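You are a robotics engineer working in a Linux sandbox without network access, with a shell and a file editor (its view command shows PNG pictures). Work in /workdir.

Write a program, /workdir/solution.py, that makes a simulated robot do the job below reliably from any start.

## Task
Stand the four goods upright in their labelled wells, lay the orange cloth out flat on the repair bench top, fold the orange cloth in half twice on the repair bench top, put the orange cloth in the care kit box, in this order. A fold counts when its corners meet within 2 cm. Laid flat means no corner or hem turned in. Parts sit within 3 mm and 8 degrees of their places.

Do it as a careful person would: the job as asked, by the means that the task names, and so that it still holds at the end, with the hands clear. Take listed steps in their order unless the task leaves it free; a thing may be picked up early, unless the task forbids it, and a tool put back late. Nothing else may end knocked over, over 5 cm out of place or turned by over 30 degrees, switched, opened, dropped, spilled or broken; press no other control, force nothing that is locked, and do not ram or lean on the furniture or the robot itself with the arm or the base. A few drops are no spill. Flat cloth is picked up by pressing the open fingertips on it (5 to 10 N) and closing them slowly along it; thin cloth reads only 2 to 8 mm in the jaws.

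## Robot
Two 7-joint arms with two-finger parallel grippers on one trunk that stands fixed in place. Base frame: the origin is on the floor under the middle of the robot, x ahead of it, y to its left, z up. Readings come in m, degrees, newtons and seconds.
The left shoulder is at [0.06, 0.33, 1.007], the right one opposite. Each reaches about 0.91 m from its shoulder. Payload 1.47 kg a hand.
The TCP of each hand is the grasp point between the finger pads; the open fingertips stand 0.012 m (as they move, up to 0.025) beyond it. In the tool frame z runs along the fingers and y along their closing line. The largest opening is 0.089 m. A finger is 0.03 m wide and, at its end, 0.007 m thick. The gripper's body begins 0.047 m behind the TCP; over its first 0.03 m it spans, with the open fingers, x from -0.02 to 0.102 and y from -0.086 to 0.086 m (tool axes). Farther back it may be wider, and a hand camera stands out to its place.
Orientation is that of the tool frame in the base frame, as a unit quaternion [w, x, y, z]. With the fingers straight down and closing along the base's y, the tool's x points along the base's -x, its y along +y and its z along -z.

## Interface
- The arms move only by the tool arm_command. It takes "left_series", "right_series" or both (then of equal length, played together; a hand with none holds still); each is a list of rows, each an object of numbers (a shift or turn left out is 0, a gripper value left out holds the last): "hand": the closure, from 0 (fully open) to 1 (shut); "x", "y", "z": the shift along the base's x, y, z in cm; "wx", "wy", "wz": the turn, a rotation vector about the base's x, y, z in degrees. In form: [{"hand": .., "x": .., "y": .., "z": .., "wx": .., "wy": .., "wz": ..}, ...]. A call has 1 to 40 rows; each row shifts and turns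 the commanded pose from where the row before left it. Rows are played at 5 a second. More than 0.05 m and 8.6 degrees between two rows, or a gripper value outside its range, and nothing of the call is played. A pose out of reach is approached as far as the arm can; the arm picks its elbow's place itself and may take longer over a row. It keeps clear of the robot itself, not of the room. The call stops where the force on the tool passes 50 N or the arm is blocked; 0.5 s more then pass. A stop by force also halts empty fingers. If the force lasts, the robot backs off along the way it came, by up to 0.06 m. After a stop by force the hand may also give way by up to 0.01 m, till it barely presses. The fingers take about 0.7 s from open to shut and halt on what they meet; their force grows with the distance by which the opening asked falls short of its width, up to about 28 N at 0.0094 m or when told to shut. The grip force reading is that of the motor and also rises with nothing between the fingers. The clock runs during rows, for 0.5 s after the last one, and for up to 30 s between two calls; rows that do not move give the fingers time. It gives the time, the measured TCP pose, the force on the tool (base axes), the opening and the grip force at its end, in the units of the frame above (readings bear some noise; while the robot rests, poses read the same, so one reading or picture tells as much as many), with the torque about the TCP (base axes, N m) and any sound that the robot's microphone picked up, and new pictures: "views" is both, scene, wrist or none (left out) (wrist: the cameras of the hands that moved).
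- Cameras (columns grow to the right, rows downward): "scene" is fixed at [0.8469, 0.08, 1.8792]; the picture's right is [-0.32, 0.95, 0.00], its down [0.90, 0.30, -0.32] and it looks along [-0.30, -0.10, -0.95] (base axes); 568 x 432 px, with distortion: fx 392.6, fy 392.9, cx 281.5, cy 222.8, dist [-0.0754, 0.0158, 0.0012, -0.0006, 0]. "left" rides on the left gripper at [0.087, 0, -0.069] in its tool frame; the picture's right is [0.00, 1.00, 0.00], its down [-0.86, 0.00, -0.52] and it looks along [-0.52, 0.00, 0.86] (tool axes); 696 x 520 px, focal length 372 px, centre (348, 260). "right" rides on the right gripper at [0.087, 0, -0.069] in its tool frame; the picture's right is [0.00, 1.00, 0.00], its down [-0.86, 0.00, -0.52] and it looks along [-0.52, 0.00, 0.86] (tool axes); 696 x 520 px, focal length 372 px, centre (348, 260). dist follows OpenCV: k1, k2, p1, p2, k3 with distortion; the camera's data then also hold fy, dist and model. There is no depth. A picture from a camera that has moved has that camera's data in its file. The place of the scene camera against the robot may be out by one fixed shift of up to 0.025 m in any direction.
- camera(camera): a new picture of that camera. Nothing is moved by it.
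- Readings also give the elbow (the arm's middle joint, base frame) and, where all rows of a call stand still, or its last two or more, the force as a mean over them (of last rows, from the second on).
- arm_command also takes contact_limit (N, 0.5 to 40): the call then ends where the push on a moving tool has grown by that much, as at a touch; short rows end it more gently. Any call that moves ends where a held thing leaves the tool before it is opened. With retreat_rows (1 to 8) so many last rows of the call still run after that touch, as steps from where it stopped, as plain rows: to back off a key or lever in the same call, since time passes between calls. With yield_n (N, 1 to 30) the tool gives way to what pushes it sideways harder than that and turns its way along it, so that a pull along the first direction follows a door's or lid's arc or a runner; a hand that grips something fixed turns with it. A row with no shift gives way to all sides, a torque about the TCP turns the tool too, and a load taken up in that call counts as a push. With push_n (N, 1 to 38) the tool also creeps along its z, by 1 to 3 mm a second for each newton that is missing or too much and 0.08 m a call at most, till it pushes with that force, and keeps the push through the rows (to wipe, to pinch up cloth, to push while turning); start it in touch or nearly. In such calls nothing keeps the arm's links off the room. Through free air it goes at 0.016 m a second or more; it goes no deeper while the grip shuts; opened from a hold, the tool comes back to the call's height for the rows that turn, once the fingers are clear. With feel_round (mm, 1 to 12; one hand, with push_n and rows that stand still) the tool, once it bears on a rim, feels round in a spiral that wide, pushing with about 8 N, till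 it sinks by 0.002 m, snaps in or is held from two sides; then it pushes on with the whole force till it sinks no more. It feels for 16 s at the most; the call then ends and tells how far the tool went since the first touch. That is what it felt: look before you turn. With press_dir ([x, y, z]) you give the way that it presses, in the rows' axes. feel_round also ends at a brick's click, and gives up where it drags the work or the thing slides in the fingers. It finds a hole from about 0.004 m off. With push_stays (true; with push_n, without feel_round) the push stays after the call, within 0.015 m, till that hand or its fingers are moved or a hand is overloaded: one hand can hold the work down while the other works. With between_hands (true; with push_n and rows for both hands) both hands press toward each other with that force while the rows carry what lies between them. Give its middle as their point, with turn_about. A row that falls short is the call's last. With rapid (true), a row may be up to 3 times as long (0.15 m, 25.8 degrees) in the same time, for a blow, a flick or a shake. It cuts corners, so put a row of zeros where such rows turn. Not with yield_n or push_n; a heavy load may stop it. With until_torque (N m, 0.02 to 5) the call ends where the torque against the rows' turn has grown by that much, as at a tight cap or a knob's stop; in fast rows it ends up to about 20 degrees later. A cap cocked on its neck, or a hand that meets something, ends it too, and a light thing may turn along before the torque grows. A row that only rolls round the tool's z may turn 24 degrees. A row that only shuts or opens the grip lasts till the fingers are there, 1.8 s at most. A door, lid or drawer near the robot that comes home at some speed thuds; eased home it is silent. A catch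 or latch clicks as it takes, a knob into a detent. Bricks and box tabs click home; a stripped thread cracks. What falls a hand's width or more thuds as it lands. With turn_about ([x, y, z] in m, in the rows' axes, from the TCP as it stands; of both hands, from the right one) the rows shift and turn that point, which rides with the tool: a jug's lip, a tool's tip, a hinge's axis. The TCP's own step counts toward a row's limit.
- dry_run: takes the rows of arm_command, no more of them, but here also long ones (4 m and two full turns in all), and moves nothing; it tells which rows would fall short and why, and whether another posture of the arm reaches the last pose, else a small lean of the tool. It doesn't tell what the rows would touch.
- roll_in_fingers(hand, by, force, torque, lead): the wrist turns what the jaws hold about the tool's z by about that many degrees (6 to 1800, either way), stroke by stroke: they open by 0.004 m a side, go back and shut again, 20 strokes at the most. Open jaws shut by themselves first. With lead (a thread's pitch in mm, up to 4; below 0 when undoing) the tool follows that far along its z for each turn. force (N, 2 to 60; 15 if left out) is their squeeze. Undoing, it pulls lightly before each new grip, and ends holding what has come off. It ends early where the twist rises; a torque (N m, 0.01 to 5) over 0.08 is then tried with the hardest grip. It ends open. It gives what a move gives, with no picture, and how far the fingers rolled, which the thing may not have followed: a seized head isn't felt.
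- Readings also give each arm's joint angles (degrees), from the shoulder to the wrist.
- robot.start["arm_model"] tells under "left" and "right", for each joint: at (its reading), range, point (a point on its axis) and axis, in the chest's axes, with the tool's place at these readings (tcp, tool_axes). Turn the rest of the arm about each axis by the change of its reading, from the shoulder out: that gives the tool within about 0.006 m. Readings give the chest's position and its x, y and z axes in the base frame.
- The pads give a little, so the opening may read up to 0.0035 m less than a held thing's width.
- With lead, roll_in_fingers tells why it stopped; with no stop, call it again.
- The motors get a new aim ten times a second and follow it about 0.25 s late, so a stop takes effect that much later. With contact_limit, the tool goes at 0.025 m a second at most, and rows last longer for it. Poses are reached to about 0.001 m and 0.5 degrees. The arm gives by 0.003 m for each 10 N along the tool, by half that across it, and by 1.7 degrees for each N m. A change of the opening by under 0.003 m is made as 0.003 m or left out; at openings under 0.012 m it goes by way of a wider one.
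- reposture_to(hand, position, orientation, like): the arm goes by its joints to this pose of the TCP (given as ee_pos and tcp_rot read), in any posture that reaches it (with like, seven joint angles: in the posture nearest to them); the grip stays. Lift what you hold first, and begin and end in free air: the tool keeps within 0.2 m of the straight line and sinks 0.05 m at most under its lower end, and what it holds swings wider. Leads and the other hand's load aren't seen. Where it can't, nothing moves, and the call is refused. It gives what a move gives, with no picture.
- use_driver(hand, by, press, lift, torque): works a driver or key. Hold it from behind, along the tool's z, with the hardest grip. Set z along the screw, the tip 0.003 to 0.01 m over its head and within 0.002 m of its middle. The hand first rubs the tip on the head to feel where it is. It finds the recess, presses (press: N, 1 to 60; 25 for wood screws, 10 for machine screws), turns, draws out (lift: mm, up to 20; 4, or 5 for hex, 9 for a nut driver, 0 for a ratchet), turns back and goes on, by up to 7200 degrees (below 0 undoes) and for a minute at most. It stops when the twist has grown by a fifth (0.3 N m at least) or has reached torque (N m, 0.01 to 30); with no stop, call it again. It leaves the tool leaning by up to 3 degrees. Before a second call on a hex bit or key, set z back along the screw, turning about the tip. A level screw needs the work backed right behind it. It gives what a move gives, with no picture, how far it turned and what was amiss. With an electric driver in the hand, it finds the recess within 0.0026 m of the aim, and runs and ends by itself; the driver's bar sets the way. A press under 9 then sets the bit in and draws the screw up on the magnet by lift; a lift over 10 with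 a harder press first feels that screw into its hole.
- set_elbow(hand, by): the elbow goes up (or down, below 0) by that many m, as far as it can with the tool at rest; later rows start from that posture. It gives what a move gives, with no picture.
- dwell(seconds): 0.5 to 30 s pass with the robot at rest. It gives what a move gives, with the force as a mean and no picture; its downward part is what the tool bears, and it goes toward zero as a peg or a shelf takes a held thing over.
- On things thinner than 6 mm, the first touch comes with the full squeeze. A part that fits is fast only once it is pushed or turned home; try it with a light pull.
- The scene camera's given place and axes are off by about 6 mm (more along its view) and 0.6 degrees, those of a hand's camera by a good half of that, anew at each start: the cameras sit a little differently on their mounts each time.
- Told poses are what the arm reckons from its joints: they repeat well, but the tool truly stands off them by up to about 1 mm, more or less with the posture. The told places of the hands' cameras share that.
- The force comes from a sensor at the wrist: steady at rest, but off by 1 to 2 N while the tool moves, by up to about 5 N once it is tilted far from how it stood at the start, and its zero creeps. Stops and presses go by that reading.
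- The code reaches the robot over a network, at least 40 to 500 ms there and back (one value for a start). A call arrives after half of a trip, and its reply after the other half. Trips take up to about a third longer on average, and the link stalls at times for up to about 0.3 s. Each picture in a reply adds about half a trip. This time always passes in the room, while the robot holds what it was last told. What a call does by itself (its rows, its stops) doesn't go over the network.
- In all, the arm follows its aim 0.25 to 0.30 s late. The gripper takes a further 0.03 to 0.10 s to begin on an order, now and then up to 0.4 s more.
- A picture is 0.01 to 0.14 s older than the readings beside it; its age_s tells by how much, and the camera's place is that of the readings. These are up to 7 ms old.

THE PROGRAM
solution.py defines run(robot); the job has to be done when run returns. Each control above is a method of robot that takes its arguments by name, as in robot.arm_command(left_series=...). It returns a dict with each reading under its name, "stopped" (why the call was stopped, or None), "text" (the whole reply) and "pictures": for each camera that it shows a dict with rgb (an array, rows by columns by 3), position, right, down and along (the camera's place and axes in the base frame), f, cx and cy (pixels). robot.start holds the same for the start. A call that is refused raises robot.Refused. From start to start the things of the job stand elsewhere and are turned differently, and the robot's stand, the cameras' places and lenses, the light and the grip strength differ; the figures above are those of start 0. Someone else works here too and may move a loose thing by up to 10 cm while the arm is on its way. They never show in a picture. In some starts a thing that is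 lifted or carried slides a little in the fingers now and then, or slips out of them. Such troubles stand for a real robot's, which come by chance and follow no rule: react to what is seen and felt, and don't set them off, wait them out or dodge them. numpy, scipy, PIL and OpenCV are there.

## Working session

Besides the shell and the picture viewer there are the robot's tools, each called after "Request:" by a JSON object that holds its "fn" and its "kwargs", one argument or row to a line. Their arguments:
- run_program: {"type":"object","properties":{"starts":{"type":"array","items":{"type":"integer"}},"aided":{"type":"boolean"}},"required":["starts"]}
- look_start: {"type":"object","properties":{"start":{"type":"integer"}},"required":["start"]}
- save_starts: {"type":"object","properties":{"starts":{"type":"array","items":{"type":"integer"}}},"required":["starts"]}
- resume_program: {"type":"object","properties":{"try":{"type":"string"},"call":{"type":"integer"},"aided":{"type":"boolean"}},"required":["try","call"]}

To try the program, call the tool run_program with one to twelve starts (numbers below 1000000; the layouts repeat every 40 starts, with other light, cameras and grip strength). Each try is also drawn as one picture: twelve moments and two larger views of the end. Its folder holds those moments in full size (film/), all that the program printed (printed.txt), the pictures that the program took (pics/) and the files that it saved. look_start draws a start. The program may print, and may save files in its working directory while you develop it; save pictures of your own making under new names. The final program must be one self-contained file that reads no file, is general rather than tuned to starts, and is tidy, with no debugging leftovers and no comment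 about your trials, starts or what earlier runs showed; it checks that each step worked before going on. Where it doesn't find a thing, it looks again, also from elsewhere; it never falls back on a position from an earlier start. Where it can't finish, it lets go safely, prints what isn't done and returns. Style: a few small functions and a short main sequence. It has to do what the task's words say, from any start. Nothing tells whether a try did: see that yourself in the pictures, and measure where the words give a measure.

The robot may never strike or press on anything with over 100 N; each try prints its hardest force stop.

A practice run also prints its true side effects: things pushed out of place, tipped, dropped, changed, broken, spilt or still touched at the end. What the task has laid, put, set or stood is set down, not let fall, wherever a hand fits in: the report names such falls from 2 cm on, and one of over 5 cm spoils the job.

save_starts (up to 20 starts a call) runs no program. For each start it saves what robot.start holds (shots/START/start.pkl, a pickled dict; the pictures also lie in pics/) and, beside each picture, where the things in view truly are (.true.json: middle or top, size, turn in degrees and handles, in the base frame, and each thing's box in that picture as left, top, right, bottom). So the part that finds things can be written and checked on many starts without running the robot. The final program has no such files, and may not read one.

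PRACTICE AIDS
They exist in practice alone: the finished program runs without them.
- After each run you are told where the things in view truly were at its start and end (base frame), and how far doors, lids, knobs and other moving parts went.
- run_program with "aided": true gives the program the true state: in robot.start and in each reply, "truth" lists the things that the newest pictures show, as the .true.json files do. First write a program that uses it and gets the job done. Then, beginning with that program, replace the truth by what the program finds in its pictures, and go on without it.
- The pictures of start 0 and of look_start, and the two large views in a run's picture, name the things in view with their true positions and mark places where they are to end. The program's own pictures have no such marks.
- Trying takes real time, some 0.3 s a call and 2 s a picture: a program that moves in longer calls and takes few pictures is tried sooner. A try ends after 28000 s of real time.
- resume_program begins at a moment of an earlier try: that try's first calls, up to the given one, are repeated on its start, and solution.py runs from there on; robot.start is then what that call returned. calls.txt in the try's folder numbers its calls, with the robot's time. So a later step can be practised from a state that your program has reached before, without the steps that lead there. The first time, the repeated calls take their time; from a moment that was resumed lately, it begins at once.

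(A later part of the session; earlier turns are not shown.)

Request:
{"fn": "run_program", "kwargs": {
  "starts": [121,122,123,124,125,126,127,128,129,130,131,132],
  "aided": true
}}

```text
start 121: the program ran to its end; ended at 1196 s after 425 calls; force stops 0; side effects: none; picture: runs/044_start121/film.png
truly, at the start (base frame, m): screen spray middle [0.511, -0.315, 0.774], turned -81.0 degrees; green tube of cotton buds middle [0.5, -0.048, 0.801], turned -177.0 degrees; red dust brush middle [0.61, -0.34, 0.815], turned -80.0 degrees; yellow felt squeegee middle [0.621, -0.407, 0.802], turned -80.0 degrees; orange cloth middle [0.637, -0.002, 0.783], its own corners [[0.583, 0.002, 0.761], [0.628, -0.087, 0.761], [0.57, -0.048, 0.787], [0.708, 0.074, 0.761]], 20% lying open; repair bench top top [0.825, 0.26, 0.76], turned -90.0 degrees; care kit box top [0.615, 0.28, 0.764], turned -90.0 degrees; bagged phone case middle [0.587, -0.823, 0.903], turned 160.0 degrees; bagged phone case middle [0.625, -0.823, 0.903], turned 160.0 degrees
truly, at the end (base frame, m): screen spray middle [0.749, 0.36, 0.812], turned 75.0 degrees; green tube of cotton buds middle [0.749, 0.315, 0.805], turned -141.0 degrees; red dust brush middle [0.75, 0.277, 0.813], turned -36.0 degrees; yellow felt squeegee middle [0.749, 0.218, 0.8], turned -89.0 degrees; orange cloth middle [0.618, 0.269, 0.768], its own corners [[0.672, 0.339, 0.768], [0.68, 0.339, 0.766], [0.676, 0.355, 0.768], [0.649, 0.351, 0.774]], 27% lying open; repair bench top top [0.825, 0.26, 0.76], turned -90.0 degrees; care kit box top [0.612, 0.28, 0.764], turned -89.0 degrees; goods stand middle [0.606, -0.322, 0.771], turned -81.0 degrees; care kit box middle [0.648, 0.28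, 0.773], turned -89.0 degrees; phone main board middle [0.84, 0.26, 0.761], turned -78.0 degrees; job card middle [0.795, 0.5, 0.76], turned -90.0 degrees; screen cleaning sponge middle [0.9, 0.39, 0.77]
truly, parts that move: tweezers leg turns from 0 (shut) to 5 (open) degrees: -0 at the start, -0 to -0 on the way, -0 at the end; heating plate knob turns from 0 (shut) to 120 (open) degrees: 0 at the start, 0 to 0 on the way, 0 at the end; holder clamp knob turns from 0 (shut) to 5400 (open) degrees: 0 at the start, 0 to 0 on the way, 0 at the end; holder jaw slides from 0 (shut) to 45 (open) mm: 0 at the start, 0 to 0 on the way, 0 at the end
The goods stand in their wells.
The cloth lies folded in the box.

start 122: the program ran to its end; ended at 1124 s after 413 calls; force stops 0; side effects: none; picture: runs/044_start122/film.png
truly, at the start (base frame, m): screen spray middle [0.53, -0.482, 0.808], turned -47.0 degrees; green tube of cotton buds middle [0.553, -0.254, 0.801], turned 15.0 degrees; red dust brush middle [0.651, -0.422, 0.815], turned -96.0 degrees; yellow felt squeegee middle [0.644, -0.49, 0.802], turned -96.0 degrees; orange cloth middle [0.679, -0.078, 0.784], its own corners [[0.626, -0.073, 0.761], [0.668, -0.163, 0.761], [0.607, -0.114, 0.771], [0.765, -0.036, 0.761]], 19% lying open; repair bench top top [0.825, 0.16, 0.76], turned -90.0 degrees; care kit box top [0.615, 0.18, 0.764], turned -90.0 degrees; goods stand middle [0.653, -0.404, 0.771], turned -96.0 degrees
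truly, at the end (base frame, m): screen spray middle [0.754, 0.259, 0.812], turned 33.0 degrees; green tube of cotton buds middle [0.754, 0.216, 0.805], turned 145.0 degrees; red dust brush middle [0.755, 0.177, 0.813], turned -3.0 degrees; yellow felt squeegee middle [0.759, 0.12, 0.8], turned -89.0 degrees; orange cloth middle [0.627, 0.173, 0.767], its own corners [[0.686, 0.252, 0.765], [0.687, 0.252, 0.767], [0.682, 0.255, 0.767], [0.675, 0.256, 0.773]], 27% lying open; repair bench top top [0.825, 0.16, 0.76], turned -90.0 degrees; care kit box top [0.619, 0.179, 0.764], turned -89.0 degrees; care kit box middle [0.655, 0.179, 0.773], turned -89.0 degrees; goods stand middle [0.655, -0.401, 0.771], turned -96.0 degrees; phone main board middle [0.84, 0.16, 0.761], turned -78.0 degrees; job card middle [0.795, 0.4, 0.76], turned -90.0 degrees; screen cleaning sponge middle [0.9, 0.29, 0.77]
truly, parts that move: heating plate knob turns from 0 (shut) to 120 (open) degrees: 0 at the start, 0 to 0 on the way, 0 at the end; holder clamp knob turns from 0 (shut) to 5400 (open) degrees: 0 at the start, 0 to 0 on the way, 0 at the end; tweezers leg turns from 0 (shut) to 5 (open) degrees: -0 at the start, -0 to -0 on the way, -0 at the end; holder jaw slides from 0 (shut) to 45 (open) mm: 0 at the start, 0 to 0 on the way, 0 at the end
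The goods stand in their wells.
The cloth lies folded in the box.

start 123: the program ran to its end; ended at 770 s after 332 calls; force stops 0; side effects: none; picture: runs/044_start123/film.png
truly, at the start (base frame, m): screen spray middle [0.664, -0.382, 0.808], turned 118.0 degrees; green tube of cotton buds middle [0.616, -0.134, 0.801], turned 43.0 degrees; red dust brush middle [0.546, -0.328, 0.815], turned -87.0 degrees; yellow felt squeegee middle [0.549, -0.396, 0.802], turned -87.0 degrees; orange cloth middle [0.648, 0.017, 0.78], its own corners [[0.587, -0.005, 0.761], [0.661, -0.107, 0.77], [0.615, -0.042, 0.793], [0.694, 0.105, 0.761]], 22% lying open; repair bench top top [0.825, 0.26, 0.76], turned -90.0 degrees; care kit box top [0.615, 0.28, 0.764], turned -90.0 degrees; goods stand middle [0.545, -0.31, 0.771], turned -87.0 degrees
truly, at the end (base frame, m): screen spray middle [0.753, 0.355, 0.812], turned 175.0 degrees; green tube of cotton buds middle [0.753, 0.313, 0.805], turned 162.0 degrees; red dust brush middle [0.753, 0.274, 0.813], turned -45.0 degrees; yellow felt squeegee middle [0.753, 0.216, 0.8], turned -90.0 degrees; orange cloth middle [0.622, 0.271, 0.767], its own corners [[0.682, 0.351, 0.769], [0.681, 0.352, 0.768], [0.687, 0.345, 0.765], [0.673, 0.353, 0.769]], 26% lying open; repair bench top top [0.825, 0.26, 0.76], turned -90.0 degrees; care kit box top [0.616, 0.278, 0.764], turned -90.0 degrees; care kit box middle [0.652, 0.278, 0.773], turned -90.0 degrees; goods stand middle [0.546, -0.308, 0.771], turned -87.0 degrees; phone main board middle [0.84, 0.26, 0.761], turned -78.0 degrees; job card middle [0.795, 0.5, 0.76], turned -90.0 degrees; screen cleaning sponge middle [0.9, 0.39, 0.77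]
truly, parts that move: heating plate knob turns from 0 (shut) to 120 (open) degrees: 0 at the start, 0 to 0 on the way, 0 at the end; holder clamp knob turns from 0 (shut) to 5400 (open) degrees: 0 at the start, 0 to 0 on the way, 0 at the end; tweezers leg turns from 0 (shut) to 5 (open) degrees: -0 at the start, -0 to -0 on the way, -0 at the end; holder jaw slides from 0 (shut) to 45 (open) mm: 0 at the start, 0 to 0 on the way, 0 at the end
The goods stand in their wells.
The cloth lies folded in the box.

start 124: the program ran to its end; ended at 1039 s after 358 calls; force stops 0; side effects: none; picture: runs/044_start124/film.png
truly, at the start (base frame, m): screen spray middle [0.563, -0.036, 0.808], turned -161.0 degrees; green tube of cotton buds middle [0.535, -0.176, 0.771], turned -108.0 degrees; red dust brush middle [0.61, -0.228, 0.815], turned -106.0 degrees; yellow felt squeegee middle [0.591, -0.293, 0.802], turned -106.0 degrees; orange cloth middle [0.583, 0.083, 0.78], its own corners [[0.548, 0.098, 0.761], [0.629, 0.011, 0.761], [0.534, 0.056, 0.792], [0.625, 0.154, 0.761]], 20% lying open; repair bench top top [0.825, 0.36, 0.76], turned -90.0 degrees; care kit box top [0.615, 0.38, 0.764], turned -90.0 degrees; goods stand middle [0.615, -0.21, 0.771], turned -106.0 degrees; care kit box middle [0.65, 0.38, 0.773], turned -90.0 degrees
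truly, at the end (base frame, m): screen spray middle [0.755, 0.454, 0.812], turned -174.0 degrees; green tube of cotton buds middle [0.754, 0.411, 0.805], turned -143.0 degrees; red dust brush middle [0.755, 0.372, 0.813], turned -63.0 degrees; yellow felt squeegee middle [0.755, 0.313, 0.8], turned -89.0 degrees; orange cloth middle [0.626, 0.369, 0.767], its own corners [[0.684, 0.45, 0.768], [0.683, 0.452, 0.768], [0.679, 0.446, 0.773], [0.68, 0.441, 0.768]], 26% lying open; repair bench top top [0.825, 0.36, 0.76], turned -90.0 degrees; care kit box top [0.618, 0.376, 0.764], turned -90.0 degrees; care kit box middle [0.653, 0.376, 0.773], turned -90.0 degrees; goods stand middle [0.612, -0.212, 0.771], turned -106.0 degrees; phone main board middle [0.84, 0.36, 0.761], turned -78.0 degrees; holder clamp knob middle [0.914, -0.347, 0.767], turned to 0.0 degrees (shut 0.0, open 5400.0)
truly, parts that move: tweezers leg turns from 0 (shut) to 5 (open) degrees: -0 at the start, -0 to -0 on the way, -0 at the end; holder clamp knob turns from 0 (shut) to 5400 (open) degrees: 0 at the start, 0 to 0 on the way, 0 at the end; holder jaw slides from 0 (shut) to 45 (open) mm: 0 at the start, 0 to 0 on the way, 0 at the end; heating plate knob turns from 0 (shut) to 120 (open) degrees: 0 at the start, 0 to 0 on the way, 0 at the end
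The goods stand in their wells.
The cloth lies folded in the box.

start 125: the program ran to its end; ended at 912 s after 333 calls; force stops 0; side effects: none; picture: runs/044_start125/film.png
truly, at the start (base frame, m): screen spray middle [0.644, -0.273, 0.808], turned 106.0 degrees; green tube of cotton buds middle [0.721, -0.135, 0.801], turned 91.0 degrees; red dust brush middle [0.552, -0.187, 0.815], turned -94.0 degrees; yellow felt squeegee middle [0.548, -0.255, 0.802], turned -94.0 degrees; orange cloth middle [0.584, 0.086, 0.783], its own corners [[0.533, 0.084, 0.761], [0.576, -0.011, 0.761], [0.527, 0.031, 0.776], [0.64, 0.146, 0.767]], 21% lying open; repair bench top top [0.825, 0.36, 0.76], turned -90.0 degrees; care kit box top [0.615, 0.38, 0.764], turned -90.0 degrees; bagged phone case middle [0.587, -0.723, 0.903], turned 160.0 degrees; bagged phone case middle [0.625, -0.723, 0.903], turned 160.0 degrees; bagged phone case middle [0.663, -0.723, 0.903], turned 160.0 degrees; bagged phone case middle [0.701, -0.723, 0.903], turned 160.0 degrees; care kit box middle [0.65, 0.38, 0.773], turned -90.0 degrees; bagged phone case middle [0.755, -0.723, 0.901], turned 160.0 degrees
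truly, at the end (base frame, m): screen spray middle [0.749, 0.456, 0.812], turned -179.0 degrees; green tube of cotton buds middle [0.749, 0.411, 0.805], turned -158.0 degrees; red dust brush middle [0.749, 0.372, 0.813], turned 46.0 degrees; yellow felt squeegee middle [0.748, 0.314, 0.8], turned -90.0 degrees; orange cloth middle [0.627, 0.371, 0.767], its own corners [[0.673, 0.452, 0.767], [0.688, 0.446, 0.765], [0.683, 0.45, 0.766], [0.688, 0.447, 0.769]], 26% lying open; repair bench top top [0.825, 0.36, 0.76], turned -90.0 degrees; care kit box top [0.612, 0.378, 0.764], turned -90.0 degrees; care kit box middle [0.647, 0.378, 0.773], turned -90.0 degrees; goods stand middle [0.554, -0.168, 0.771], turned -94.0 degrees; phone main board middle [0.84, 0.36, 0.761], turned -78.0 degrees; holder clamp knob middle [0.914, -0.347, 0.767], turned to 0.0 degrees (shut 0.0, open 5400.0)
truly, parts that move: tweezers leg turns from 0 (shut) to 5 (open) degrees: -0 at the start, -0 to -0 on the way, -0 at the end; holder clamp knob turns from 0 (shut) to 5400 (open) degrees: 0 at the start, 0 to 0 on the way, 0 at the end; holder jaw slides from 0 (shut) to 45 (open) mm: 0 at the start, 0 to 0 on the way, 0 at the end; heating plate knob turns from 0 (shut) to 120 (open) degrees: 0 at the start, 0 to 0 on the way, 0 at the end
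The goods stand in their wells.
The cloth lies folded in the box.

start 126: the program ran to its end; ended at 854 s after 355 calls; force stops 0; side effects: none; picture: runs/044_start126/film.png
truly, at the start (base frame, m): screen spray middle [0.711, -0.14, 0.814], turned -67.0 degrees; green tube of cotton buds middle [0.591, -0.147, 0.771], turned -97.0 degrees; red dust brush middle [0.671, -0.256, 0.815], turned -94.0 degrees; yellow felt squeegee middle [0.667, -0.324, 0.802], turned -94.0 degrees; orange cloth middle [0.583, 0.032, 0.784], its own corners [[0.537, 0.027, 0.761], [0.597, -0.037, 0.761], [0.516, -0.022, 0.761], [0.568, 0.155, 0.769]], 20% lying open; repair bench top top [0.825, 0.26, 0.76], turned -90.0 degrees; care kit box top [0.615, 0.28, 0.764], turned -90.0 degrees; bagged phone case middle [0.587, -0.823, 0.903], turned 160.0 degrees; bagged phone case middle [0.625, -0.823, 0.903], turned 160.0 degrees; bagged phone case middle [0.663, -0.823, 0.903], turned 160.0 degrees; bagged phone case middle [0.701, -0.823, 0.903], turned 160.0 degrees; bagged phone case middle [0.755, -0.823, 0.901], turned 160.0 degrees; care kit box middle [0.65, 0.28, 0.773], turned -90.0 degrees; bagged phone case middle [0.809, -0.823, 0.901], turned 160.0 degrees
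truly, at the end (base frame, m): screen spray middle [0.75, 0.353, 0.812], turned -28.0 degrees; green tube of cotton buds middle [0.749, 0.31, 0.805], turned 144.0 degrees; red dust brush middle [0.748, 0.273, 0.813], turned -62.0 degrees; yellow felt squeegee middle [0.747, 0.214, 0.8], turned -90.0 degrees; orange cloth middle [0.618, 0.269, 0.768], its own corners [[0.678, 0.335, 0.773], [0.676, 0.34, 0.767], [0.674, 0.352, 0.771], [0.663, 0.354, 0.778]], 27% lying open; repair bench top top [0.825, 0.26, 0.76], turned -90.0 degrees; care kit box top [0.612, 0.277, 0.764], turned -90.0 degrees; care kit box middle [0.647, 0.277, 0.773], turned -90.0 degrees; goods stand middle [0.67, -0.237, 0.771], turned -94.0 degrees; phone main board middle [0.84, 0.26, 0.761], turned -78.0 degrees; job card middle [0.795, 0.5, 0.76], turned -90.0 degrees; screen cleaning sponge middle [0.9, 0.39, 0.77]
truly, parts that move: tweezers leg turns from 0 (shut) to 5 (open) degrees: -0 at the start, -0 to -0 on the way, -0 at the end; heating plate knob turns from 0 (shut) to 120 (open) degrees: 0 at the start, 0 to 0 on the way, 0 at the end; holder clamp knob turns from 0 (shut) to 5400 (open) degrees: 0 at the start, 0 to 0 on the way, 0 at the end
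The goods stand in their wells.
The cloth lies folded in the box.

start 127: the program ran to its end; ended at 976 s after 390 calls; force stops 0; side effects: none; picture: runs/044_start127/film.png
truly, at the start (base frame, m): screen spray middle [0.528, -0.335, 0.808], turned -120.0 degrees; green tube of cotton buds middle [0.62, -0.259, 0.807], turned -134.0 degrees; red dust brush middle [0.673, -0.319, 0.815], turned -72.0 degrees; yellow felt squeegee middle [0.694, -0.384, 0.802], turned -72.0 degrees; orange cloth middle [0.563, -0.033, 0.786], its own corners [[0.515, -0.036, 0.761], [0.566, -0.123, 0.761], [0.5, -0.105, 0.782], [0.601, 0.07, 0.761]], 19% lying open; repair bench top top [0.825, 0.26, 0.76], turned -90.0 degrees; care kit box top [0.615, 0.28, 0.764], turned -90.0 degrees; bagged phone case middle [0.587, -0.823, 0.903], turned 160.0 degrees; bagged phone case middle [0.625, -0.823, 0.903], turned 160.0 degrees; care kit box middle [0.65, 0.28, 0.773], turned -90.0 degrees; bagged phone case middle [0.663, -0.823, 0.903], turned 160.0 degrees; bagged phone case middle [0.701, -0.823, 0.903], turned 160.0 degrees
truly, at the end (base frame, m): screen spray middle [0.75, 0.359, 0.812], turned -56.0 degrees; green tube of cotton buds middle [0.75, 0.316, 0.805], turned -84.0 degrees; red dust brush middle [0.75, 0.278, 0.813], turned 175.0 degrees; yellow felt squeegee middle [0.751, 0.218, 0.8], turned -90.0 degrees; orange cloth middle [0.619, 0.277, 0.768], its own corners [[0.682, 0.355, 0.765], [0.673, 0.355, 0.765], [0.667, 0.351, 0.767], [0.667, 0.363, 0.777]], 27% lying open; repair bench top top [0.825, 0.26, 0.76], turned -90.0 degrees; care kit box top [0.614, 0.281, 0.764], turned -90.0 degrees; care kit box middle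 [0.65, 0.281, 0.773], turned -90.0 degrees; goods stand middle [0.666, -0.303, 0.771], turned -73.0 degrees; phone main board middle [0.84, 0.26, 0.761], turned -78.0 degrees; job card middle [0.795, 0.5, 0.76], turned -90.0 degrees; screen cleaning sponge middle [0.9, 0.39, 0.77]
truly, parts that move: heating plate knob turns from 0 (shut) to 120 (open) degrees: 0 at the start, 0 to 0 on the way, 0 at the end; holder clamp knob turns from 0 (shut) to 5400 (open) degrees: 0 at the start, 0 to 0 on the way, 0 at the end; tweezers leg turns from 0 (shut) to 5 (open) degrees: -0 at the start, -0 to -0 on the way, -0 at the end; holder jaw slides from 0 (shut) to 45 (open) mm: 0 at the start, 0 to 0 on the way, 0 at the end
The goods stand in their wells.
The cloth lies folded in the box.

start 128: the program ran to its end; ended at 1403 s after 670 calls; force stops 0; side effects: none; picture: runs/044_start128/film.png
truly, at the start (base frame, m): screen spray middle [0.503, -0.323, 0.774], turned 77.0 degrees; green tube of cotton buds middle [0.659, -0.248, 0.807], turned -111.0 degrees; red dust brush middle [0.611, -0.268, 0.815], turned -100.0 degrees; yellow felt squeegee middle [0.599, -0.335, 0.802], turned -100.0 degrees; orange cloth middle [0.578, -0.036, 0.78], its own corners [[0.52, -0.041, 0.761], [0.581, -0.135, 0.761], [0.531, -0.029, 0.765], [0.589, 0.086, 0.761]], 21% lying open; repair bench top top [0.825, 0.26, 0.76], turned -90.0 degrees; care kit box top [0.615, 0.28, 0.764], turned -90.0 degrees; bagged phone case middle [0.587, -0.823, 0.903], turned 160.0 degrees; bagged phone case middle [0.625, -0.823, 0.903], turned 160.0 degrees; bagged phone case middle [0.663, -0.823, 0.903], turned 160.0 degrees; care kit box middle [0.65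, 0.28, 0.773], turned -90.0 degrees
truly, at the end (base frame, m): screen spray middle [0.762, 0.101, 0.808], turned 144.0 degrees; green tube of cotton buds middle [0.754, 0.315, 0.805], turned -36.0 degrees; red dust brush middle [0.754, 0.278, 0.813], turned -47.0 degrees; yellow felt squeegee middle [0.755, 0.22, 0.8], turned -90.0 degrees; orange cloth middle [0.578, -0.036, 0.78], its own corners [[0.52, -0.041, 0.761], [0.581, -0.135, 0.761], [0.531, -0.029, 0.764], [0.589, 0.086, 0.761]], 21% lying open; repair bench top top [0.825, 0.26, 0.76], turned -90.0 degrees; care kit box top [0.618, 0.281, 0.764], turned -90.0 degrees; goods stand middle [0.615, -0.25, 0.771], turned -101.0 degrees; holder jaw middle [0.991, -0.443, 0.775], slid to 0.0 (shut 0.0, open 0.045); circuit board holder middle [1.001, -0.443, 0.769], turned -90.0 degrees; cleaning brush middle [1.072, -0.385, 0.774], turned 2.0 degrees; care kit box middle [0.653, 0.281, 0.773], turned -90.0 degrees; opened phone middle [0.988, -0.071, 0.768], turned -78.0 degrees
truly, parts that move: heating plate knob turns from 0 (shut) to 120 (open) degrees: 0 at the start, 0 to 0 on the way, 0 at the end; holder jaw slides from 0 (shut) to 45 (open) mm: 0 at the start, 0 to 0 on the way, 0 at the end

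start 129: the program ran to its end; ended at 744 s after 309 calls; force stops 0; side effects: none; picture: runs/044_start129/film.png
truly, at the start (base frame, m): screen spray middle [0.483, -0.268, 0.808], turned 173.0 degrees; green tube of cotton buds middle [0.692, -0.263, 0.801], turned 115.0 degrees; red dust brush middle [0.573, -0.313, 0.815], turned -94.0 degrees; yellow felt squeegee middle [0.568, -0.381, 0.802], turned -94.0 degrees; orange cloth middle [0.57, 0.018, 0.783], its own corners [[0.513, 0.008, 0.761], [0.555, -0.096, 0.761], [0.508, -0.031, 0.78], [0.626, 0.09, 0.761]], 20% lying open; repair bench top top [0.825, 0.26, 0.76], turned -90.0 degrees; care kit box top [0.615, 0.28, 0.764], turned -90.0 degrees; bagged phone case middle [0.587, -0.823, 0.903], turned 160.0 degrees; bagged phone case middle [0.625, -0.823, 0.903], turned 160.0 degrees; bagged phone case middle [0.663, -0.823, 0.903], turned 160.0 degrees; care kit box middle [0.65, 0.28, 0.773], turned -90.0 degrees; bagged phone case middle [0.701, -0.823, 0.903], turned 160.0 degrees
truly, at the end (base frame, m): screen spray middle [0.75, 0.359, 0.812], turned -139.0 degrees; green tube of cotton buds middle [0.751, 0.316, 0.805], turned -176.0 degrees; red dust brush middle [0.752, 0.278, 0.813], turned -50.0 degrees; yellow felt squeegee middle [0.751, 0.22, 0.8], turned -89.0 degrees; orange cloth middle [0.618, 0.278, 0.767], its own corners [[0.68, 0.356, 0.766], [0.682, 0.354, 0.766], [0.683, 0.351, 0.765], [0.672, 0.36, 0.768]], 26% lying open; repair bench top top [0.825, 0.26, 0.76], turned -90.0 degrees; care kit box top [0.615, 0.281, 0.764], turned -90.0 degrees; care kit box middle [0.65, 0.281, 0.773], turned -90.0 degrees; goods stand middle [0.574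, -0.298, 0.771], turned -94.0 degrees; phone main board middle [0.84, 0.26, 0.761], turned -78.0 degrees; job card middle [0.795, 0.5, 0.76], turned -90.0 degrees; screen cleaning sponge middle [0.9, 0.39, 0.77]
truly, parts that move: holder clamp knob turns from 0 (shut) to 5400 (open) degrees: 0 at the start, 0 to 0 on the way, 0 at the end; tweezers leg turns from 0 (shut) to 5 (open) degrees: -0 at the start, -0 to -0 on the way, -0 at the end; holder jaw slides from 0 (shut) to 45 (open) mm: 0 at the start, 0 to 0 on the way, 0 at the end; heating plate knob turns from 0 (shut) to 120 (open) degrees: 0 at the start, 0 to 0 on the way, 0 at the end
The goods stand in their wells.
The cloth lies folded in the box.

start 130: the program ran to its end; ended at 1204 s after 469 calls; force stops 0; side effects: none; picture: runs/044_start130/film.png
truly, at the start (base frame, m): screen spray middle [0.505, -0.316, 0.808], turned 73.0 degrees; green tube of cotton buds middle [0.501, -0.43, 0.801], turned -67.0 degrees; red dust brush middle [0.642, -0.309, 0.815], turned -61.0 degrees; yellow felt squeegee middle [0.675, -0.369, 0.802], turned -61.0 degrees; orange cloth middle [0.613, 0.015, 0.777], its own corners [[0.577, -0.013, 0.761], [0.651, -0.088, 0.761], [0.57, -0.046, 0.769], [0.63, 0.166, 0.762]], 27% lying open; repair bench top top [0.825, 0.26, 0.76], turned -90.0 degrees; care kit box top [0.615, 0.28, 0.764], turned -90.0 degrees; care kit box middle [0.65, 0.28, 0.773], turned -90.0 degrees; bagged phone case middle [0.587, -0.823, 0.903], turned 160.0 degrees; bagged phone case middle [0.625, -0.823, 0.903], turned 160.0 degrees; bagged phone case middle [0.663, -0.823, 0.903], turned 160.0 degrees; phone main board middle [0.84, 0.26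, 0.761], turned -78.0 degrees
truly, at the end (base frame, m): screen spray middle [0.759, 0.358, 0.812], turned 127.0 degrees; green tube of cotton buds middle [0.76, 0.314, 0.805], turned 14.0 degrees; red dust brush middle [0.759, 0.276, 0.813], turned -24.0 degrees; yellow felt squeegee middle [0.76, 0.216, 0.8], turned -90.0 degrees; orange cloth middle [0.632, 0.277, 0.767], its own corners [[0.671, 0.37, 0.766], [0.687, 0.36, 0.767], [0.686, 0.355, 0.775], [0.698, 0.345, 0.767]], 27% lying open; repair bench top top [0.825, 0.26, 0.76], turned -90.0 degrees; care kit box top [0.623, 0.277, 0.764], turned -89.0 degrees; goods stand middle [0.635, -0.292, 0.771], turned -61.0 degrees; care kit box middle [0.658, 0.278, 0.773], turned -89.0 degrees; phone main board middle [0.84, 0.26, 0.761], turned -78.0 degrees; job card middle [0.795, 0.5, 0.76], turned -90.0 degrees; screen cleaning sponge middle [0.9, 0.39, 0.77]
truly, parts that move: heating plate knob turns from 0 (shut) to 120 (open) degrees: 0 at the start, 0 to 0 on the way, 0 at the end; holder clamp knob turns from 0 (shut) to 5400 (open) degrees: 0 at the start, 0 to 0 on the way, 0 at the end; tweezers leg turns from 0 (shut) to 5 (open) degrees: -0 at the start, -0 to -0 on the way, -0 at the end; holder jaw slides from 0 (shut) to 45 (open) mm: 0 at the start, 0 to 0 on the way, 0 at the end
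The goods stand in their wells.
The cloth lies folded in the box.

start 131: the program ran to its end; ended at 807 s after 322 calls; force stops 0; side effects: none; picture: runs/044_start131/film.png
truly, at the start (base frame, m): screen spray middle [0.514, -0.304, 0.808], turned 30.0 degrees; green tube of cotton buds middle [0.531, -0.183, 0.801], turned 23.0 degrees; red dust brush middle [0.624, -0.324, 0.815], turned -90.0 degrees; yellow felt squeegee middle [0.624, -0.392, 0.802], turned -90.0 degrees; orange cloth middle [0.599, -0.022, 0.782], its own corners [[0.548, -0.01, 0.761], [0.589, -0.1, 0.761], [0.546, -0.013, 0.806], [0.677, 0.06, 0.761]], 22% lying open; repair bench top top [0.825, 0.26, 0.76], turned -90.0 degrees; care kit box top [0.615, 0.28, 0.764], turned -90.0 degrees; care kit box middle [0.65, 0.28, 0.773], turned -90.0 degrees; goods stand middle [0.624, -0.306, 0.771], turned -90.0 degrees
truly, at the end (base frame, m): screen spray middle [0.76, 0.359, 0.812], turned 86.0 degrees; green tube of cotton buds middle [0.76, 0.314, 0.805], turned 150.0 degrees; red dust brush middle [0.76, 0.276, 0.813], turned -44.0 degrees; yellow felt squeegee middle [0.759, 0.217, 0.8], turned -90.0 degrees; orange cloth middle [0.627, 0.275, 0.767], its own corners [[0.68, 0.354, 0.767], [0.684, 0.35, 0.767], [0.692, 0.354, 0.765], [0.689, 0.355, 0.765]], 26% lying open; repair bench top top [0.825, 0.26, 0.76], turned -90.0 degrees; care kit box top [0.623, 0.279, 0.764], turned -90.0 degrees; goods stand middle [0.625, -0.305, 0.771], turned -90.0 degrees; care kit box middle [0.658, 0.279, 0.773], turned -90.0 degrees; phone main board middle [0.84, 0.26, 0.761], turned -78.0 degrees; job card middle [0.795, 0.5, 0.76], turned -90.0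 degrees; screen cleaning sponge middle [0.9, 0.39, 0.77]
truly, parts that move: tweezers leg turns from 0 (shut) to 5 (open) degrees: -0 at the start, -0 to -0 on the way, -0 at the end; heating plate knob turns from 0 (shut) to 120 (open) degrees: 0 at the start, 0 to 0 on the way, 0 at the end; holder clamp knob turns from 0 (shut) to 5400 (open) degrees: 0 at the start, 0 to 0 on the way, 0 at the end; holder jaw slides from 0 (shut) to 45 (open) mm: 0 at the start, 0 to 0 on the way, 0 at the end
The goods stand in their wells.
The cloth lies folded in the box.

start 132: the program ran to its end; ended at 1402 s after 546 calls; force stops 0; side effects: ck cloth is still touched; picture: runs/044_start132/film.png
truly, at the start (base frame, m): screen spray middle [0.578, -0.021, 0.774], turned 65.0 degrees; green tube of cotton buds middle [0.562, -0.221, 0.807], turned -134.0 degrees; red dust brush middle [0.619, -0.171, 0.815], turned -115.0 degrees; yellow felt squeegee middle [0.591, -0.233, 0.802], turned -115.0 degrees; orange cloth middle [0.651, 0.117, 0.782], its own corners [[0.601, 0.127, 0.763], [0.643, 0.03, 0.761], [0.601, 0.086, 0.763], [0.682, 0.232, 0.761]], 23% lying open; repair bench top top [0.825, 0.36, 0.76], turned -90.0 degrees; care kit box top [0.615, 0.38, 0.764], turned -90.0 degrees; bagged phone case middle [0.587, -0.723, 0.903], turned 160.0 degrees; bagged phone case middle [0.625, -0.723, 0.903], turned 160.0 degrees; bagged phone case middle [0.663, -0.723, 0.903], turned 160.0 degrees; bagged phone case middle [0.701, -0.723, 0.903], turned 160.0 degrees; bagged phone case middle [0.755, -0.723, 0.901], turned 160.0 degrees; bagged phone case middle [0.809, -0.723, 0.901], turned 160.0 degrees; bagged phone case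 middle [0.861, -0.723, 0.903], turned 160.0 degrees; care kit box middle [0.65, 0.38, 0.773], turned -90.0 degrees
truly, at the end (base frame, m): screen spray middle [0.758, 0.448, 0.812], turned 147.0 degrees; green tube of cotton buds middle [0.758, 0.406, 0.805], turned -102.0 degrees; red dust brush middle [0.758, 0.367, 0.813], turned -78.0 degrees; yellow felt squeegee middle [0.756, 0.309, 0.8], turned -91.0 degrees; orange cloth middle [0.656, 0.005, 0.762], its own corners [[0.515, 0.083, 0.765], [0.803, 0.069, 0.761], [0.804, 0.066, 0.761], [0.519, 0.079, 0.772]], 50% lying open; repair bench top top [0.825, 0.36, 0.76], turned -90.0 degrees; care kit box top [0.621, 0.375, 0.764], turned -91.0 degrees; goods stand middle [0.645, -0.229, 0.771], turned 0.0 degrees; care kit box middle [0.656, 0.374, 0.773], turned -91.0 degrees; opened phone middle [0.988, 0.029, 0.768], turned -78.0 degrees; phone main board middle [0.84, 0.36, 0.761], turned -78.0 degrees; silicone repair mat middle [1.071, -0.063, 0.765], turned -90.0 degrees; holder clamp knob middle [0.914, -0.347, 0.767], turned to 0.0 degrees (shut 0.0, open 5400.0); job card middle [0.795, 0.6, 0.76], turned -90.0 degrees
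truly, parts that move: heating plate knob turns from 0 (shut) to 120 (open) degrees: 0 at the start, 0 to 0 on the way, 0 at the end; holder clamp knob turns from 0 (shut) to 5400 (open) degrees: 0 at the start, 0 to 0 on the way, 0 at the end; holder jaw slides from 0 (shut) to 45 (open) mm: 0 at the start, 0 to 0 on the way, 0 at the end
```

```bash
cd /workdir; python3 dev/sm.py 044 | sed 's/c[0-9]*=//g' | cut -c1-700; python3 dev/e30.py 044
```

```text
121 spread spread FLIP FLIP 1.02 FLIP 1.02 FLIP 1.04 FLIP 1.03 FLIP 1.03 FLIP 1.03 fold 19mm1 fold 27mm2 pack 34mm2
122 spread FLIP FLIP .89 FLIP .92 quarter FLIP 1.03 FLIP 1.03 fold 8mm1 fold 12mm2 pack 14mm2
123 spread FLIP FLIP 1.04 fold 6mm1 fold 8mm2 pack 16mm2
124 <c90 stand_goods stopped in row 12 (left hand): the held thing le> spread spread FLIP FLIP 1.01 FLIP 1.04 fold 12mm1 fold 19mm2 pack 11mm2
125 spread spread FLIP quarter FLIP .91 FLIP 1.03 fold 8mm1 fold 17mm2 pack 16mm2
126 spread spread FLIP FLIP 1.03 fold 15mm1 fold 23mm2 pack 24mm2
127 <c123 stand_goods stopped in row 12 (left hand): the held thing le> spread spread FLIP FLIP 1.02 fold 18mm1 (short 0.2) 18mm1 fold 16mm2 pack 20mm2
128 <c281 stand_goods not in its well: spray> <c576 stand_goods not in its well: spray> <c670 stand_goods 'time cap'> < if r.get('time_s',0)>P.get('limit',1e9): raise KeyError('tim> < KeyError: 'time cap'>
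129 spread FLIP FLIP 1.03 fold 3mm1 fold 8mm2 pack 14mm2
130 spread FLIP FLIP 1.03 fold 2mm1 FLIP FLIP .51 DRAG spread FLIP quarter FLIP 1.01 fold 18mm1 fold 32mm2 pack 36mm2
131 spread FLIP quarter FLIP 1.03 fold 9mm1 fold 13mm2 pack 12mm2
132 spread spread spread FLIP FLIP 1.03 FLIP 1.02 FLIP 1.04 FLIP 1.03 fold 21mm1 fold 24mm2 DRAG spread spread spread spread DRAG spread spread spread FLIP FLIP 1.03 fold 10mm1 fold <c546 fold_and_pack_cloth 'time cap'> < if r.get('time_s',0)>P.get('limit',1e9): raise KeyError('tim> < KeyError: 'time cap'>
 121   -3  -2 |   0   0 |   0   0 |  18   5 | -14  -6 | -16  -8 hem 12 o 0.0020 0.0023 top 0.7780
 122   -2   0 |   1   1 |   0   0 |  30   2 |  -5   0 |  -6   0 hem 19 o 0.0025 0.0022 top 0.7810
 123   -2   2 |   3  -1 |   0   0 |  29   2 |  -2  -2 |  -1  -1 hem 20 o 0.0019 0.0019 top 0.7740
 124   -1  -1 |  -2   3 |   0   0 |  24   7 |   0 -14 |  -3 -11 hem 18 o 0.0020 0.0020 top 0.7800
 125   -3   0 |   3   2 |  -1   0 |  24   5 |  -5  -5 |  -4  -2 hem 16 o 0.0024 0.0020 top 0.7740
 126   -2  -3 |   2   2 |   3   0 |  32   5 |   2  -6 |   1  -7 hem 18 o 0.0021 0.0023 top 0.7790
 127   -1  -2 |   5  -3 |   3   1 |  30   4 |  -7   1 |  -3  -4 hem 16 o 0.0024 0.0020 top 0.7780
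 129   -1  -1 |  -2   1 |   0   0 |  27   5 |  -4   2 |  -7   2 hem 20 o 0.0021 0.0021 top 0.7810
 130   -3  -3 |   0   2 |   1   1 |  30   9 |   4  -3 |   2  -4 hem 24 o 0.0019 0.0025 top 0.7810
 131   -1   1 |   0   0 |   0   0 |  28   2 |  -5  -8 |  -6  -7 hem 21 o 0.0019 0.0024 top 0.7800
 132   -1  -3 |   0   0 |   0   2 |  31   6 |   8  -2 |   6  -5 hem 19 o 0.0020 0.0092 top 0.7870
1 scoop arch rel | top rel | err | err closed loop
 [-2.7 -0.8  2.1 -0.5  1.2  0.1 24.  -0.9 -5.8 -1.  -6.4 -2.3] 
 [2.1 1.7 3.3 1.4 4.4 0.8 7.2 9.1 6.4 5.6 5.3 4.6]
2 scoop arch rel | top rel | err | err closed loop
 [-1.9 -1.2  1.   0.8  0.6  0.6 27.9  5.  -2.7 -4.  -3.5 -4.5] 
 [0.9 1.7 2.1 1.7 1.3 0.7 3.8 2.  5.7 4.5 5.7 3.9]
```

```bash
cd /workdir && grep -E "spray|box|mount" runs/044_start128/log.txt | cut -c1-230 | head -42
```

```text
[c4 t11 r18] box [0.6535, 0.2867, 0.4375] [1.0, 1.0, 1.0, 1.0, 1.0, 1.0, 1.0]
[c6 t14 r26] mount left [0.0049, 0.0018, 0.0001, 0.629]
[c9 t22 r39] mount right [0.0009, 0.0012, 0.0027, 0.1105]
[c12 t30 r54] box [0.6521, 0.282, -0.25] [1.0, 1.0, 1.0, 1.0, 1.0, 1.0, 1.0]
[c19 t43 r78] r sees spray 0.82 tilt 90 err [2.7, 0.8, 0.0] true [0.503, -0.323, 0.774] tilt 90
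[c31 t79 r142] box [0.6514, 0.2811, -0.0625] [1.0, 1.0, 0.6, 1.0, 1.0, 1.0, 1.0]
[c52 t132 r228] box [0.6522, 0.2815, -0.0625] [1.0, 1.0, 0.5, 1.0, 1.0, 1.0, 1.0]
[c85 t210 r368] box [0.6536, 0.2809, 0.0] [1.0, 1.0, 0.2, 1.0, 0.4, 1.0, 0.4]
[c87 t213 r377] box [0.6544, 0.283, -0.125] [1.0, 1.0, 1.0, 1.0, 1.0, 1.0, 1.0]
[c89 t217 r386] box [0.6536, 0.2811, -0.0625] [1.0, 1.0, 0.3, 1.0, 0.4, 1.0, 0.4]
[c103 t246 r438] l sees spray 0.54 tilt 90 err [23.3, -3.9, 0.0] true [0.503, -0.323, 0.774] tilt 90
[c103 t246 r439] MOVE spray right pick [0.5335, -0.3287, 0.79] -14.0000 [-29.1089, 7.2577] to [0.76, 0.1, 0.76] 41.8110 [44.7209, 40.0005]
[c112 t276 r488] released spray 0.54 tilt 0 err [-2.0, -1.0, 0.0] true [0.762, 0.101, 0.808] tilt 180 o 0.0887 0.0432 F [ 0.1 -0.1 -0.3]
[c117 t287 r508] l sees spray 0.45 true [0.762, 0.101, 0.808] tilt 180
[c137 t330 r583] l sees spray 0.81 tilt 0 err [-0.2, 1.1, 22.6] true [0.762, 0.101, 0.808] tilt 180
[c141 t338 r598] l sees spray 0.45 true [0.762, 0.101, 0.808] tilt 180
[c161 t377 r668] l sees spray 0.83 tilt 0 err [0.1, 1.0, 22.2] true [0.762, 0.101, 0.808] tilt 180
[c165 t384 r684] l sees spray 0.45 true [0.762, 0.101, 0.808] tilt 180
[c185 t424 r757] l sees spray 0.82 tilt 0 err [-0.5, 1.2, 23.0] true [0.762, 0.101, 0.808] tilt 180
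[c189 t432 r772] l sees spray 0.45 true [0.762, 0.101, 0.808] tilt 180
[c209 t472 r842] l sees spray 0.84 tilt 0 err [0.2, 1.3, 23.6] true [0.762, 0.101, 0.808] tilt 180
[c213 t480 r858] l sees spray 0.46 true [0.762, 0.101, 0.808] tilt 180
[c233 t522 r937] l sees spray 0.85 tilt 0 err [-0.2, 1.3, 23.6] true [0.762, 0.101, 0.808] tilt 180
[c237 t531 r954] l sees spray 0.46 true [0.762, 0.101, 0.808] tilt 180
[c257 t569 r1027] l sees spray 0.83 tilt 0 err [0.4, 1.2, 22.9] true [0.762, 0.101, 0.808] tilt 180
[c261 t577 r1043] l sees spray 0.44 true [0.762, 0.101, 0.808] tilt 180
[c281 t616 r1117] l sees spray 0.82 tilt 0 err [-0.2, 1.2, 22.7] true [0.762, 0.101, 0.808] tilt 180
[c281 t616 r1117] TROUBLE stand_goods not in its well: spray
[c284 t622 r1128] box [0.6549, 0.2826, 0.0] [1.0, 1.0, 1.0, 1.0, 1.0, 1.0, 1.0]
[c292 t638 r1159] l sees spray 0.45 true [0.762, 0.101, 0.808] tilt 180
[c312 t680 r1227] l sees spray 0.84 tilt 0 err [0.3, 1.0, 23.6] true [0.762, 0.101, 0.808] tilt 180
[c316 t688 r1242] l sees spray 0.44 true [0.762, 0.101, 0.808] tilt 180
[c336 t729 r1313] l sees spray 0.81 tilt 0 err [0.1, 1.1, 22.3] true [0.762, 0.101, 0.808] tilt 180
[c340 t737 r1330] l sees spray 0.45 true [0.762, 0.101, 0.808] tilt 180
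[c360 t777 r1400] l sees spray 0.82 tilt 0 err [-0.8, 1.2, 22.6] true [0.762, 0.101, 0.808] tilt 180
[c364 t785 r1417] l sees spray 0.46 true [0.762, 0.101, 0.808] tilt 180
[c384 t825 r1490] l sees spray 0.81 tilt 0 err [-0.2, 1.1, 22.2] true [0.762, 0.101, 0.808] tilt 180
[c388 t833 r1506] l sees spray 0.45 true [0.762, 0.101, 0.808] tilt 180
[c408 t873 r1577] l sees spray 0.81 tilt 0 err [-0.1, 1.6, 22.0] true [0.762, 0.101, 0.808] tilt 180
[c412 t882 r1593] l sees spray 0.46 true [0.762, 0.101, 0.808] tilt 180
[c432 t921 r1657] l sees spray 0.82 tilt 0 err [0.2, 1.1, 22.2] true [0.762, 0.101, 0.808] tilt 180
[c436 t930 r1669] l sees spray 0.45 true [0.762, 0.101, 0.808] tilt 180
```

```bash
cd /workdir && for s in 121 126 130 132; do echo == $s; awk '/MOVE fold/{f=1} f' runs/044_start$s/log.txt | grep -E "MOVE|cloth true|landed|flat|drift|dark|moved|short|shape" | cut -c1-150 | sed 's/ t[0-9]* r[0-9]*//' | head -24; done
```

```text
== 121
[c290] MOVE fold
[c297] cloth true 459,61,4 462,-228,1 754,-227,1 747,56,1 open 0.9700 top 0.7710
[c304] cloth true 459,61,2 454,-230,-7 746,-234,1 744,51,1 open 0.9800 top 0.7700
[c308] flat 466,60,11 463,-226,18 746,-234,1 744,51,1 | tips 469,43,8 470,-205,8 o 0.0016 0.0016
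[c312] drift [[0.0, -0.003], [-0.003, -0.002]]
[c313] landed 713,49,27 720,-230,38 759,-237,1 743,49,1 | tips 713,34,18 717,-213,20 o 0.0016 0.0016
[c320] cloth true 727,52,5 740,-239,2 759,-237,1 743,49,1 open 0.5100 top 0.7760
[c320] shape 1 1.0597 [4.0, 7.0] [1.0, 2.0, 3.0] [-3.0, -1.0, 2.0, 5.0]
[c320] moved [0.0155, 0.0021]
[c320] short 0.0000
[c320] dark [0.05, 0.1795]
[c320] shape 1 1.0597 [4.0, 7.0] [1.0, 2.0, 3.0] [-3.0, -1.0, 2.0, 5.0]
[c320] MOVE fold
[c326] cloth true 520,46,5 806,28,2 807,47,1 529,59,1 open 0.5100 top 0.7760
[c332] cloth true 457,36,-3 748,42,2 747,60,1 469,46,-8 open 0.5100 top 0.7750
[c338] cloth true 453,35,-4 740,36,2 739,55,1 467,45,-9 open 0.5200 top 0.7750
[c342] flat 457,30,24 736,34,2 737,53,1 466,39,11 | tips 470,34,7 469,-77,7 o 0.0020 0.0023
[c345] drift [[-0.004, -0.001], [-0.004, -0.001]]
[c346] landed 706,28,37 737,34,2 737,54,1 703,37,23 | tips 703,33,17 710,-77,18 o 0.0020 0.0020
[c351] cloth true 732,33,3 737,35,2 737,54,1 714,43,11 open 0.2800 top 0.7780
[c351] shape 2 1.0968 [3.0, 11.0] [3.0, 1.0, 4.0] [1.0, 4.0, 1.0, 3.0]
[c351] moved [0.0035, 0.0026]
[c351] short 0.0000
[c351] dark [0.0781, 0.2283]
== 126
[c213] MOVE fold
[c220] cloth true 454,61,3 460,-229,3 750,-224,5 744,66,1 open 0.9900 top 0.7690
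[c227] cloth true 453,60,2 459,-230,-2 750,-224,5 742,66,1 open 0.9900 top 0.7670
[c234] cloth true 452,59,0 458,-229,-4 750,-224,5 742,65,1 open 0.9900 top 0.7670
[c238] flat 463,60,13 463,-218,16 746,-228,5 742,62,1 | tips 469,47,7 470,-208,7 o 0.0016 0.0016
[c242] drift [[-0.005, -0.006], [-0.007, -0.007]]
[c243] landed 713,56,28 719,-215,31 758,-230,5 743,59,1 | tips 714,46,18 717,-209,18 o 0.0016 0.0016
[c250] cloth true 730,60,6 743,-228,4 758,-230,5 743,59,1 open 0.5200 top 0.7750
[c250] shape 1 1.0495 [3.0, 8.0] [6.0, 4.0, 1.0] [-2.0, -1.0, 2.0, 6.0]
[c250] moved [0.0156, 0.0066]
[c250] short 0.0000
[c250] dark [0.1276, 0.0954]
[c250] shape 1 1.0495 [3.0, 8.0] [6.0, 4.0, 1.0] [-2.0, -1.0, 2.0, 6.0]
[c250] MOVE fold
[c256] cloth true 518,43,5 803,37,3 805,52,5 521,57,1 open 0.5100 top 0.7750
[c262] cloth true 454,37,1 743,44,3 745,59,5 457,50,-4 open 0.5200 top 0.7760
[c268] cloth true 449,34,-5 736,40,3 738,55,5 453,48,-10 open 0.5100 top 0.7760
[c272] flat 455,26,28 733,37,3 736,52,5 459,43,21 | tips 469,32,9 472,-76,10 o 0.0021 0.0023
[c275] drift [[0.0, -0.005], [0.0, -0.005]]
[c276] landed 710,26,40 736,38,4 737,55,5 709,43,33 | tips 707,33,18 715,-77,18 o 0.0021 0.0023
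[c281] cloth true 744,31,7 739,38,4 740,54,6 739,48,13 open 0.2800 top 0.7790
[c281] shape 2 1.0990 [3.0, 12.0] [3.0, 4.0, 5.0] [1.0, 6.0, 3.0, 5.0]
[c281] moved [0.0087, 0.0022]
[c281] short 0.0000
== 130
[c197] MOVE fold
[c204] cloth true 454,65,1 462,-232,0 757,-225,1 750,67,2 open 0.9900 top 0.7640
[c211] cloth true 450,67,-6 455,-228,-11 746,-228,1 745,65,2 open 0.9800 top 0.7650
[c215] flat 457,61,26 458,-223,24 743,-229,1 742,65,2 | tips 470,47,8 469,-208,8 o 0.0015 0.0015
[c219] drift [[-0.003, 0.002], [-0.006, -0.004]]
[c220] landed 715,52,43 717,-219,42 746,-229,1 743,64,2 | tips 715,44,19 714,-211,18 o 0.0015 0.0015
[c227] cloth true 739,66,2 765,-227,2 767,-227,1 740,65,2 open 0.5100 top 0.7710
[c227] shape 1 1.0498 [4.0, 8.0] [4.0, -4.0, 3.0] [2.0, 3.0, 1.0, 2.0]
[c227] moved [0.0256, 0.0024]
[c227] MOVE turn_over
[c235] flat 599,75,2 591,-223,2 595,-222,1 602,74,1 | tips 471,58,10 471,-203,8 o 0.0025 0.0019
[c237] landed 644,75,1 655,-224,1 644,-225,1 640,70,1 | tips 760,58,19 759,-204,19 o 0.0019 0.0019
[c242] cloth true 643,73,1 655,-225,1 644,-226,1 640,69,1 open 0.5000 top 0.7740
[c242] MOVE turn_over
[c250] flat 465,72,18 467,-215,13 459,-217,24 462,69,23 | tips 472,56,10 470,-201,8 o 0.0025 0.0019
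[c252] landed 759,70,32 760,-212,28 760,-210,41 759,67,37 | tips 761,57,18 760,-200,18 o 0.0019 0.0019
[c257] cloth true 784,71,2 777,-218,3 791,-220,2 797,71,2 open 0.5200 top 0.7740
[c257] shape 0 0.5148 [-145.0, 8.0] [7.0, -2.0, 1.0] [0.0, -0.0, 1.0, 2.0]
[c257] MOVE drag_out
[c269] cloth true 627,105,1 586,-80,2 596,-97,1 625,72,2 open 0.2800 top 0.8070
[c269] MOVE spread
[c284] cloth true 790,65,1 703,-177,1 746,-178,1 575,15,16 open 0.4700 top 0.8010
[c290] cloth true 611,114,1 724,-119,1 785,-163,1 496,-129,14 open 0.5900 top 0.8030
[c290] MOVE turn_over
== 132
[c256] MOVE fold
[c263] cloth true 457,-147,-3 463,143,0 756,142,1 741,-130,1 open 0.9800 top 0.7730
[c270] cloth true 453,-147,-8 459,142,-10 749,143,1 737,-130,1 open 0.9800 top 0.7730
[c274] flat 461,-144,21 466,139,13 749,143,1 734,-131,1 | tips 469,123,7 470,-130,8 o 0.0017 0.0017
[c278] drift [[-0.003, -0.001], [0.003, -0.002]]
[c279] landed 720,-139,37 720,136,29 749,142,1 734,-127,1 | tips 719,122,18 719,-130,18 o 0.0017 0.0017
[c284] cloth true 740,-146,10 733,137,6 749,142,1 734,-127,1 open 0.5000 top 0.7760
[c284] shape 1 1.0310 [1.0, 6.0] [1.0, 0.0, 1.0] [-1.0, -1.0, 6.0, -0.0]
[c284] moved [0.006, 0.0033]
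[c284] short 0.0000
[c284] dark [0.0684, 0.1292]
[c284] shape 1 1.0310 [1.0, 6.0] [1.0, 0.0, 1.0] [-1.0, -1.0, 6.0, -0.0]
[c284] MOVE fold
[c292] cloth true 803,48,5 521,73,5 519,90,1 781,40,1 open 0.5000 top 0.7760
[c298] cloth true 742,70,5 456,59,5 454,76,-3 722,59,1 open 0.5100 top 0.7760
[c304] cloth true 738,64,5 454,57,5 453,75,-4 717,54,1 open 0.5100 top 0.7750
[c308] flat 737,60,6 458,49,25 460,71,22 716,51,1 | tips 470,51,8 469,-56,7 o 0.0020 0.0092
[c311] drift [[-0.008, -0.007], [-0.008, -0.007]]
[c312] landed 736,61,5 703,38,38 702,60,37 716,51,1 | tips 699,41,19 707,-68,18 o 0.0020 0.0095
[c317] cloth true 736,65,5 736,49,9 732,62,13 716,51,1 open 0.2600 top 0.7870
[c317] shape 2 1.0910 [3.0, 12.0] [0.0, 3.0, 2.0] [2.0, 4.0, 9.0, 9.0]
[c317] moved [0.0296, 0.0064]
[c323] cloth true 721,104,5 719,89,9 717,102,13 699,94,1 open 0.2700 top 0.7870
[c325] cloth true 721,104,5 719,89,9 717,102,13 699,94,1 open 0.2700 top 0.7870
```

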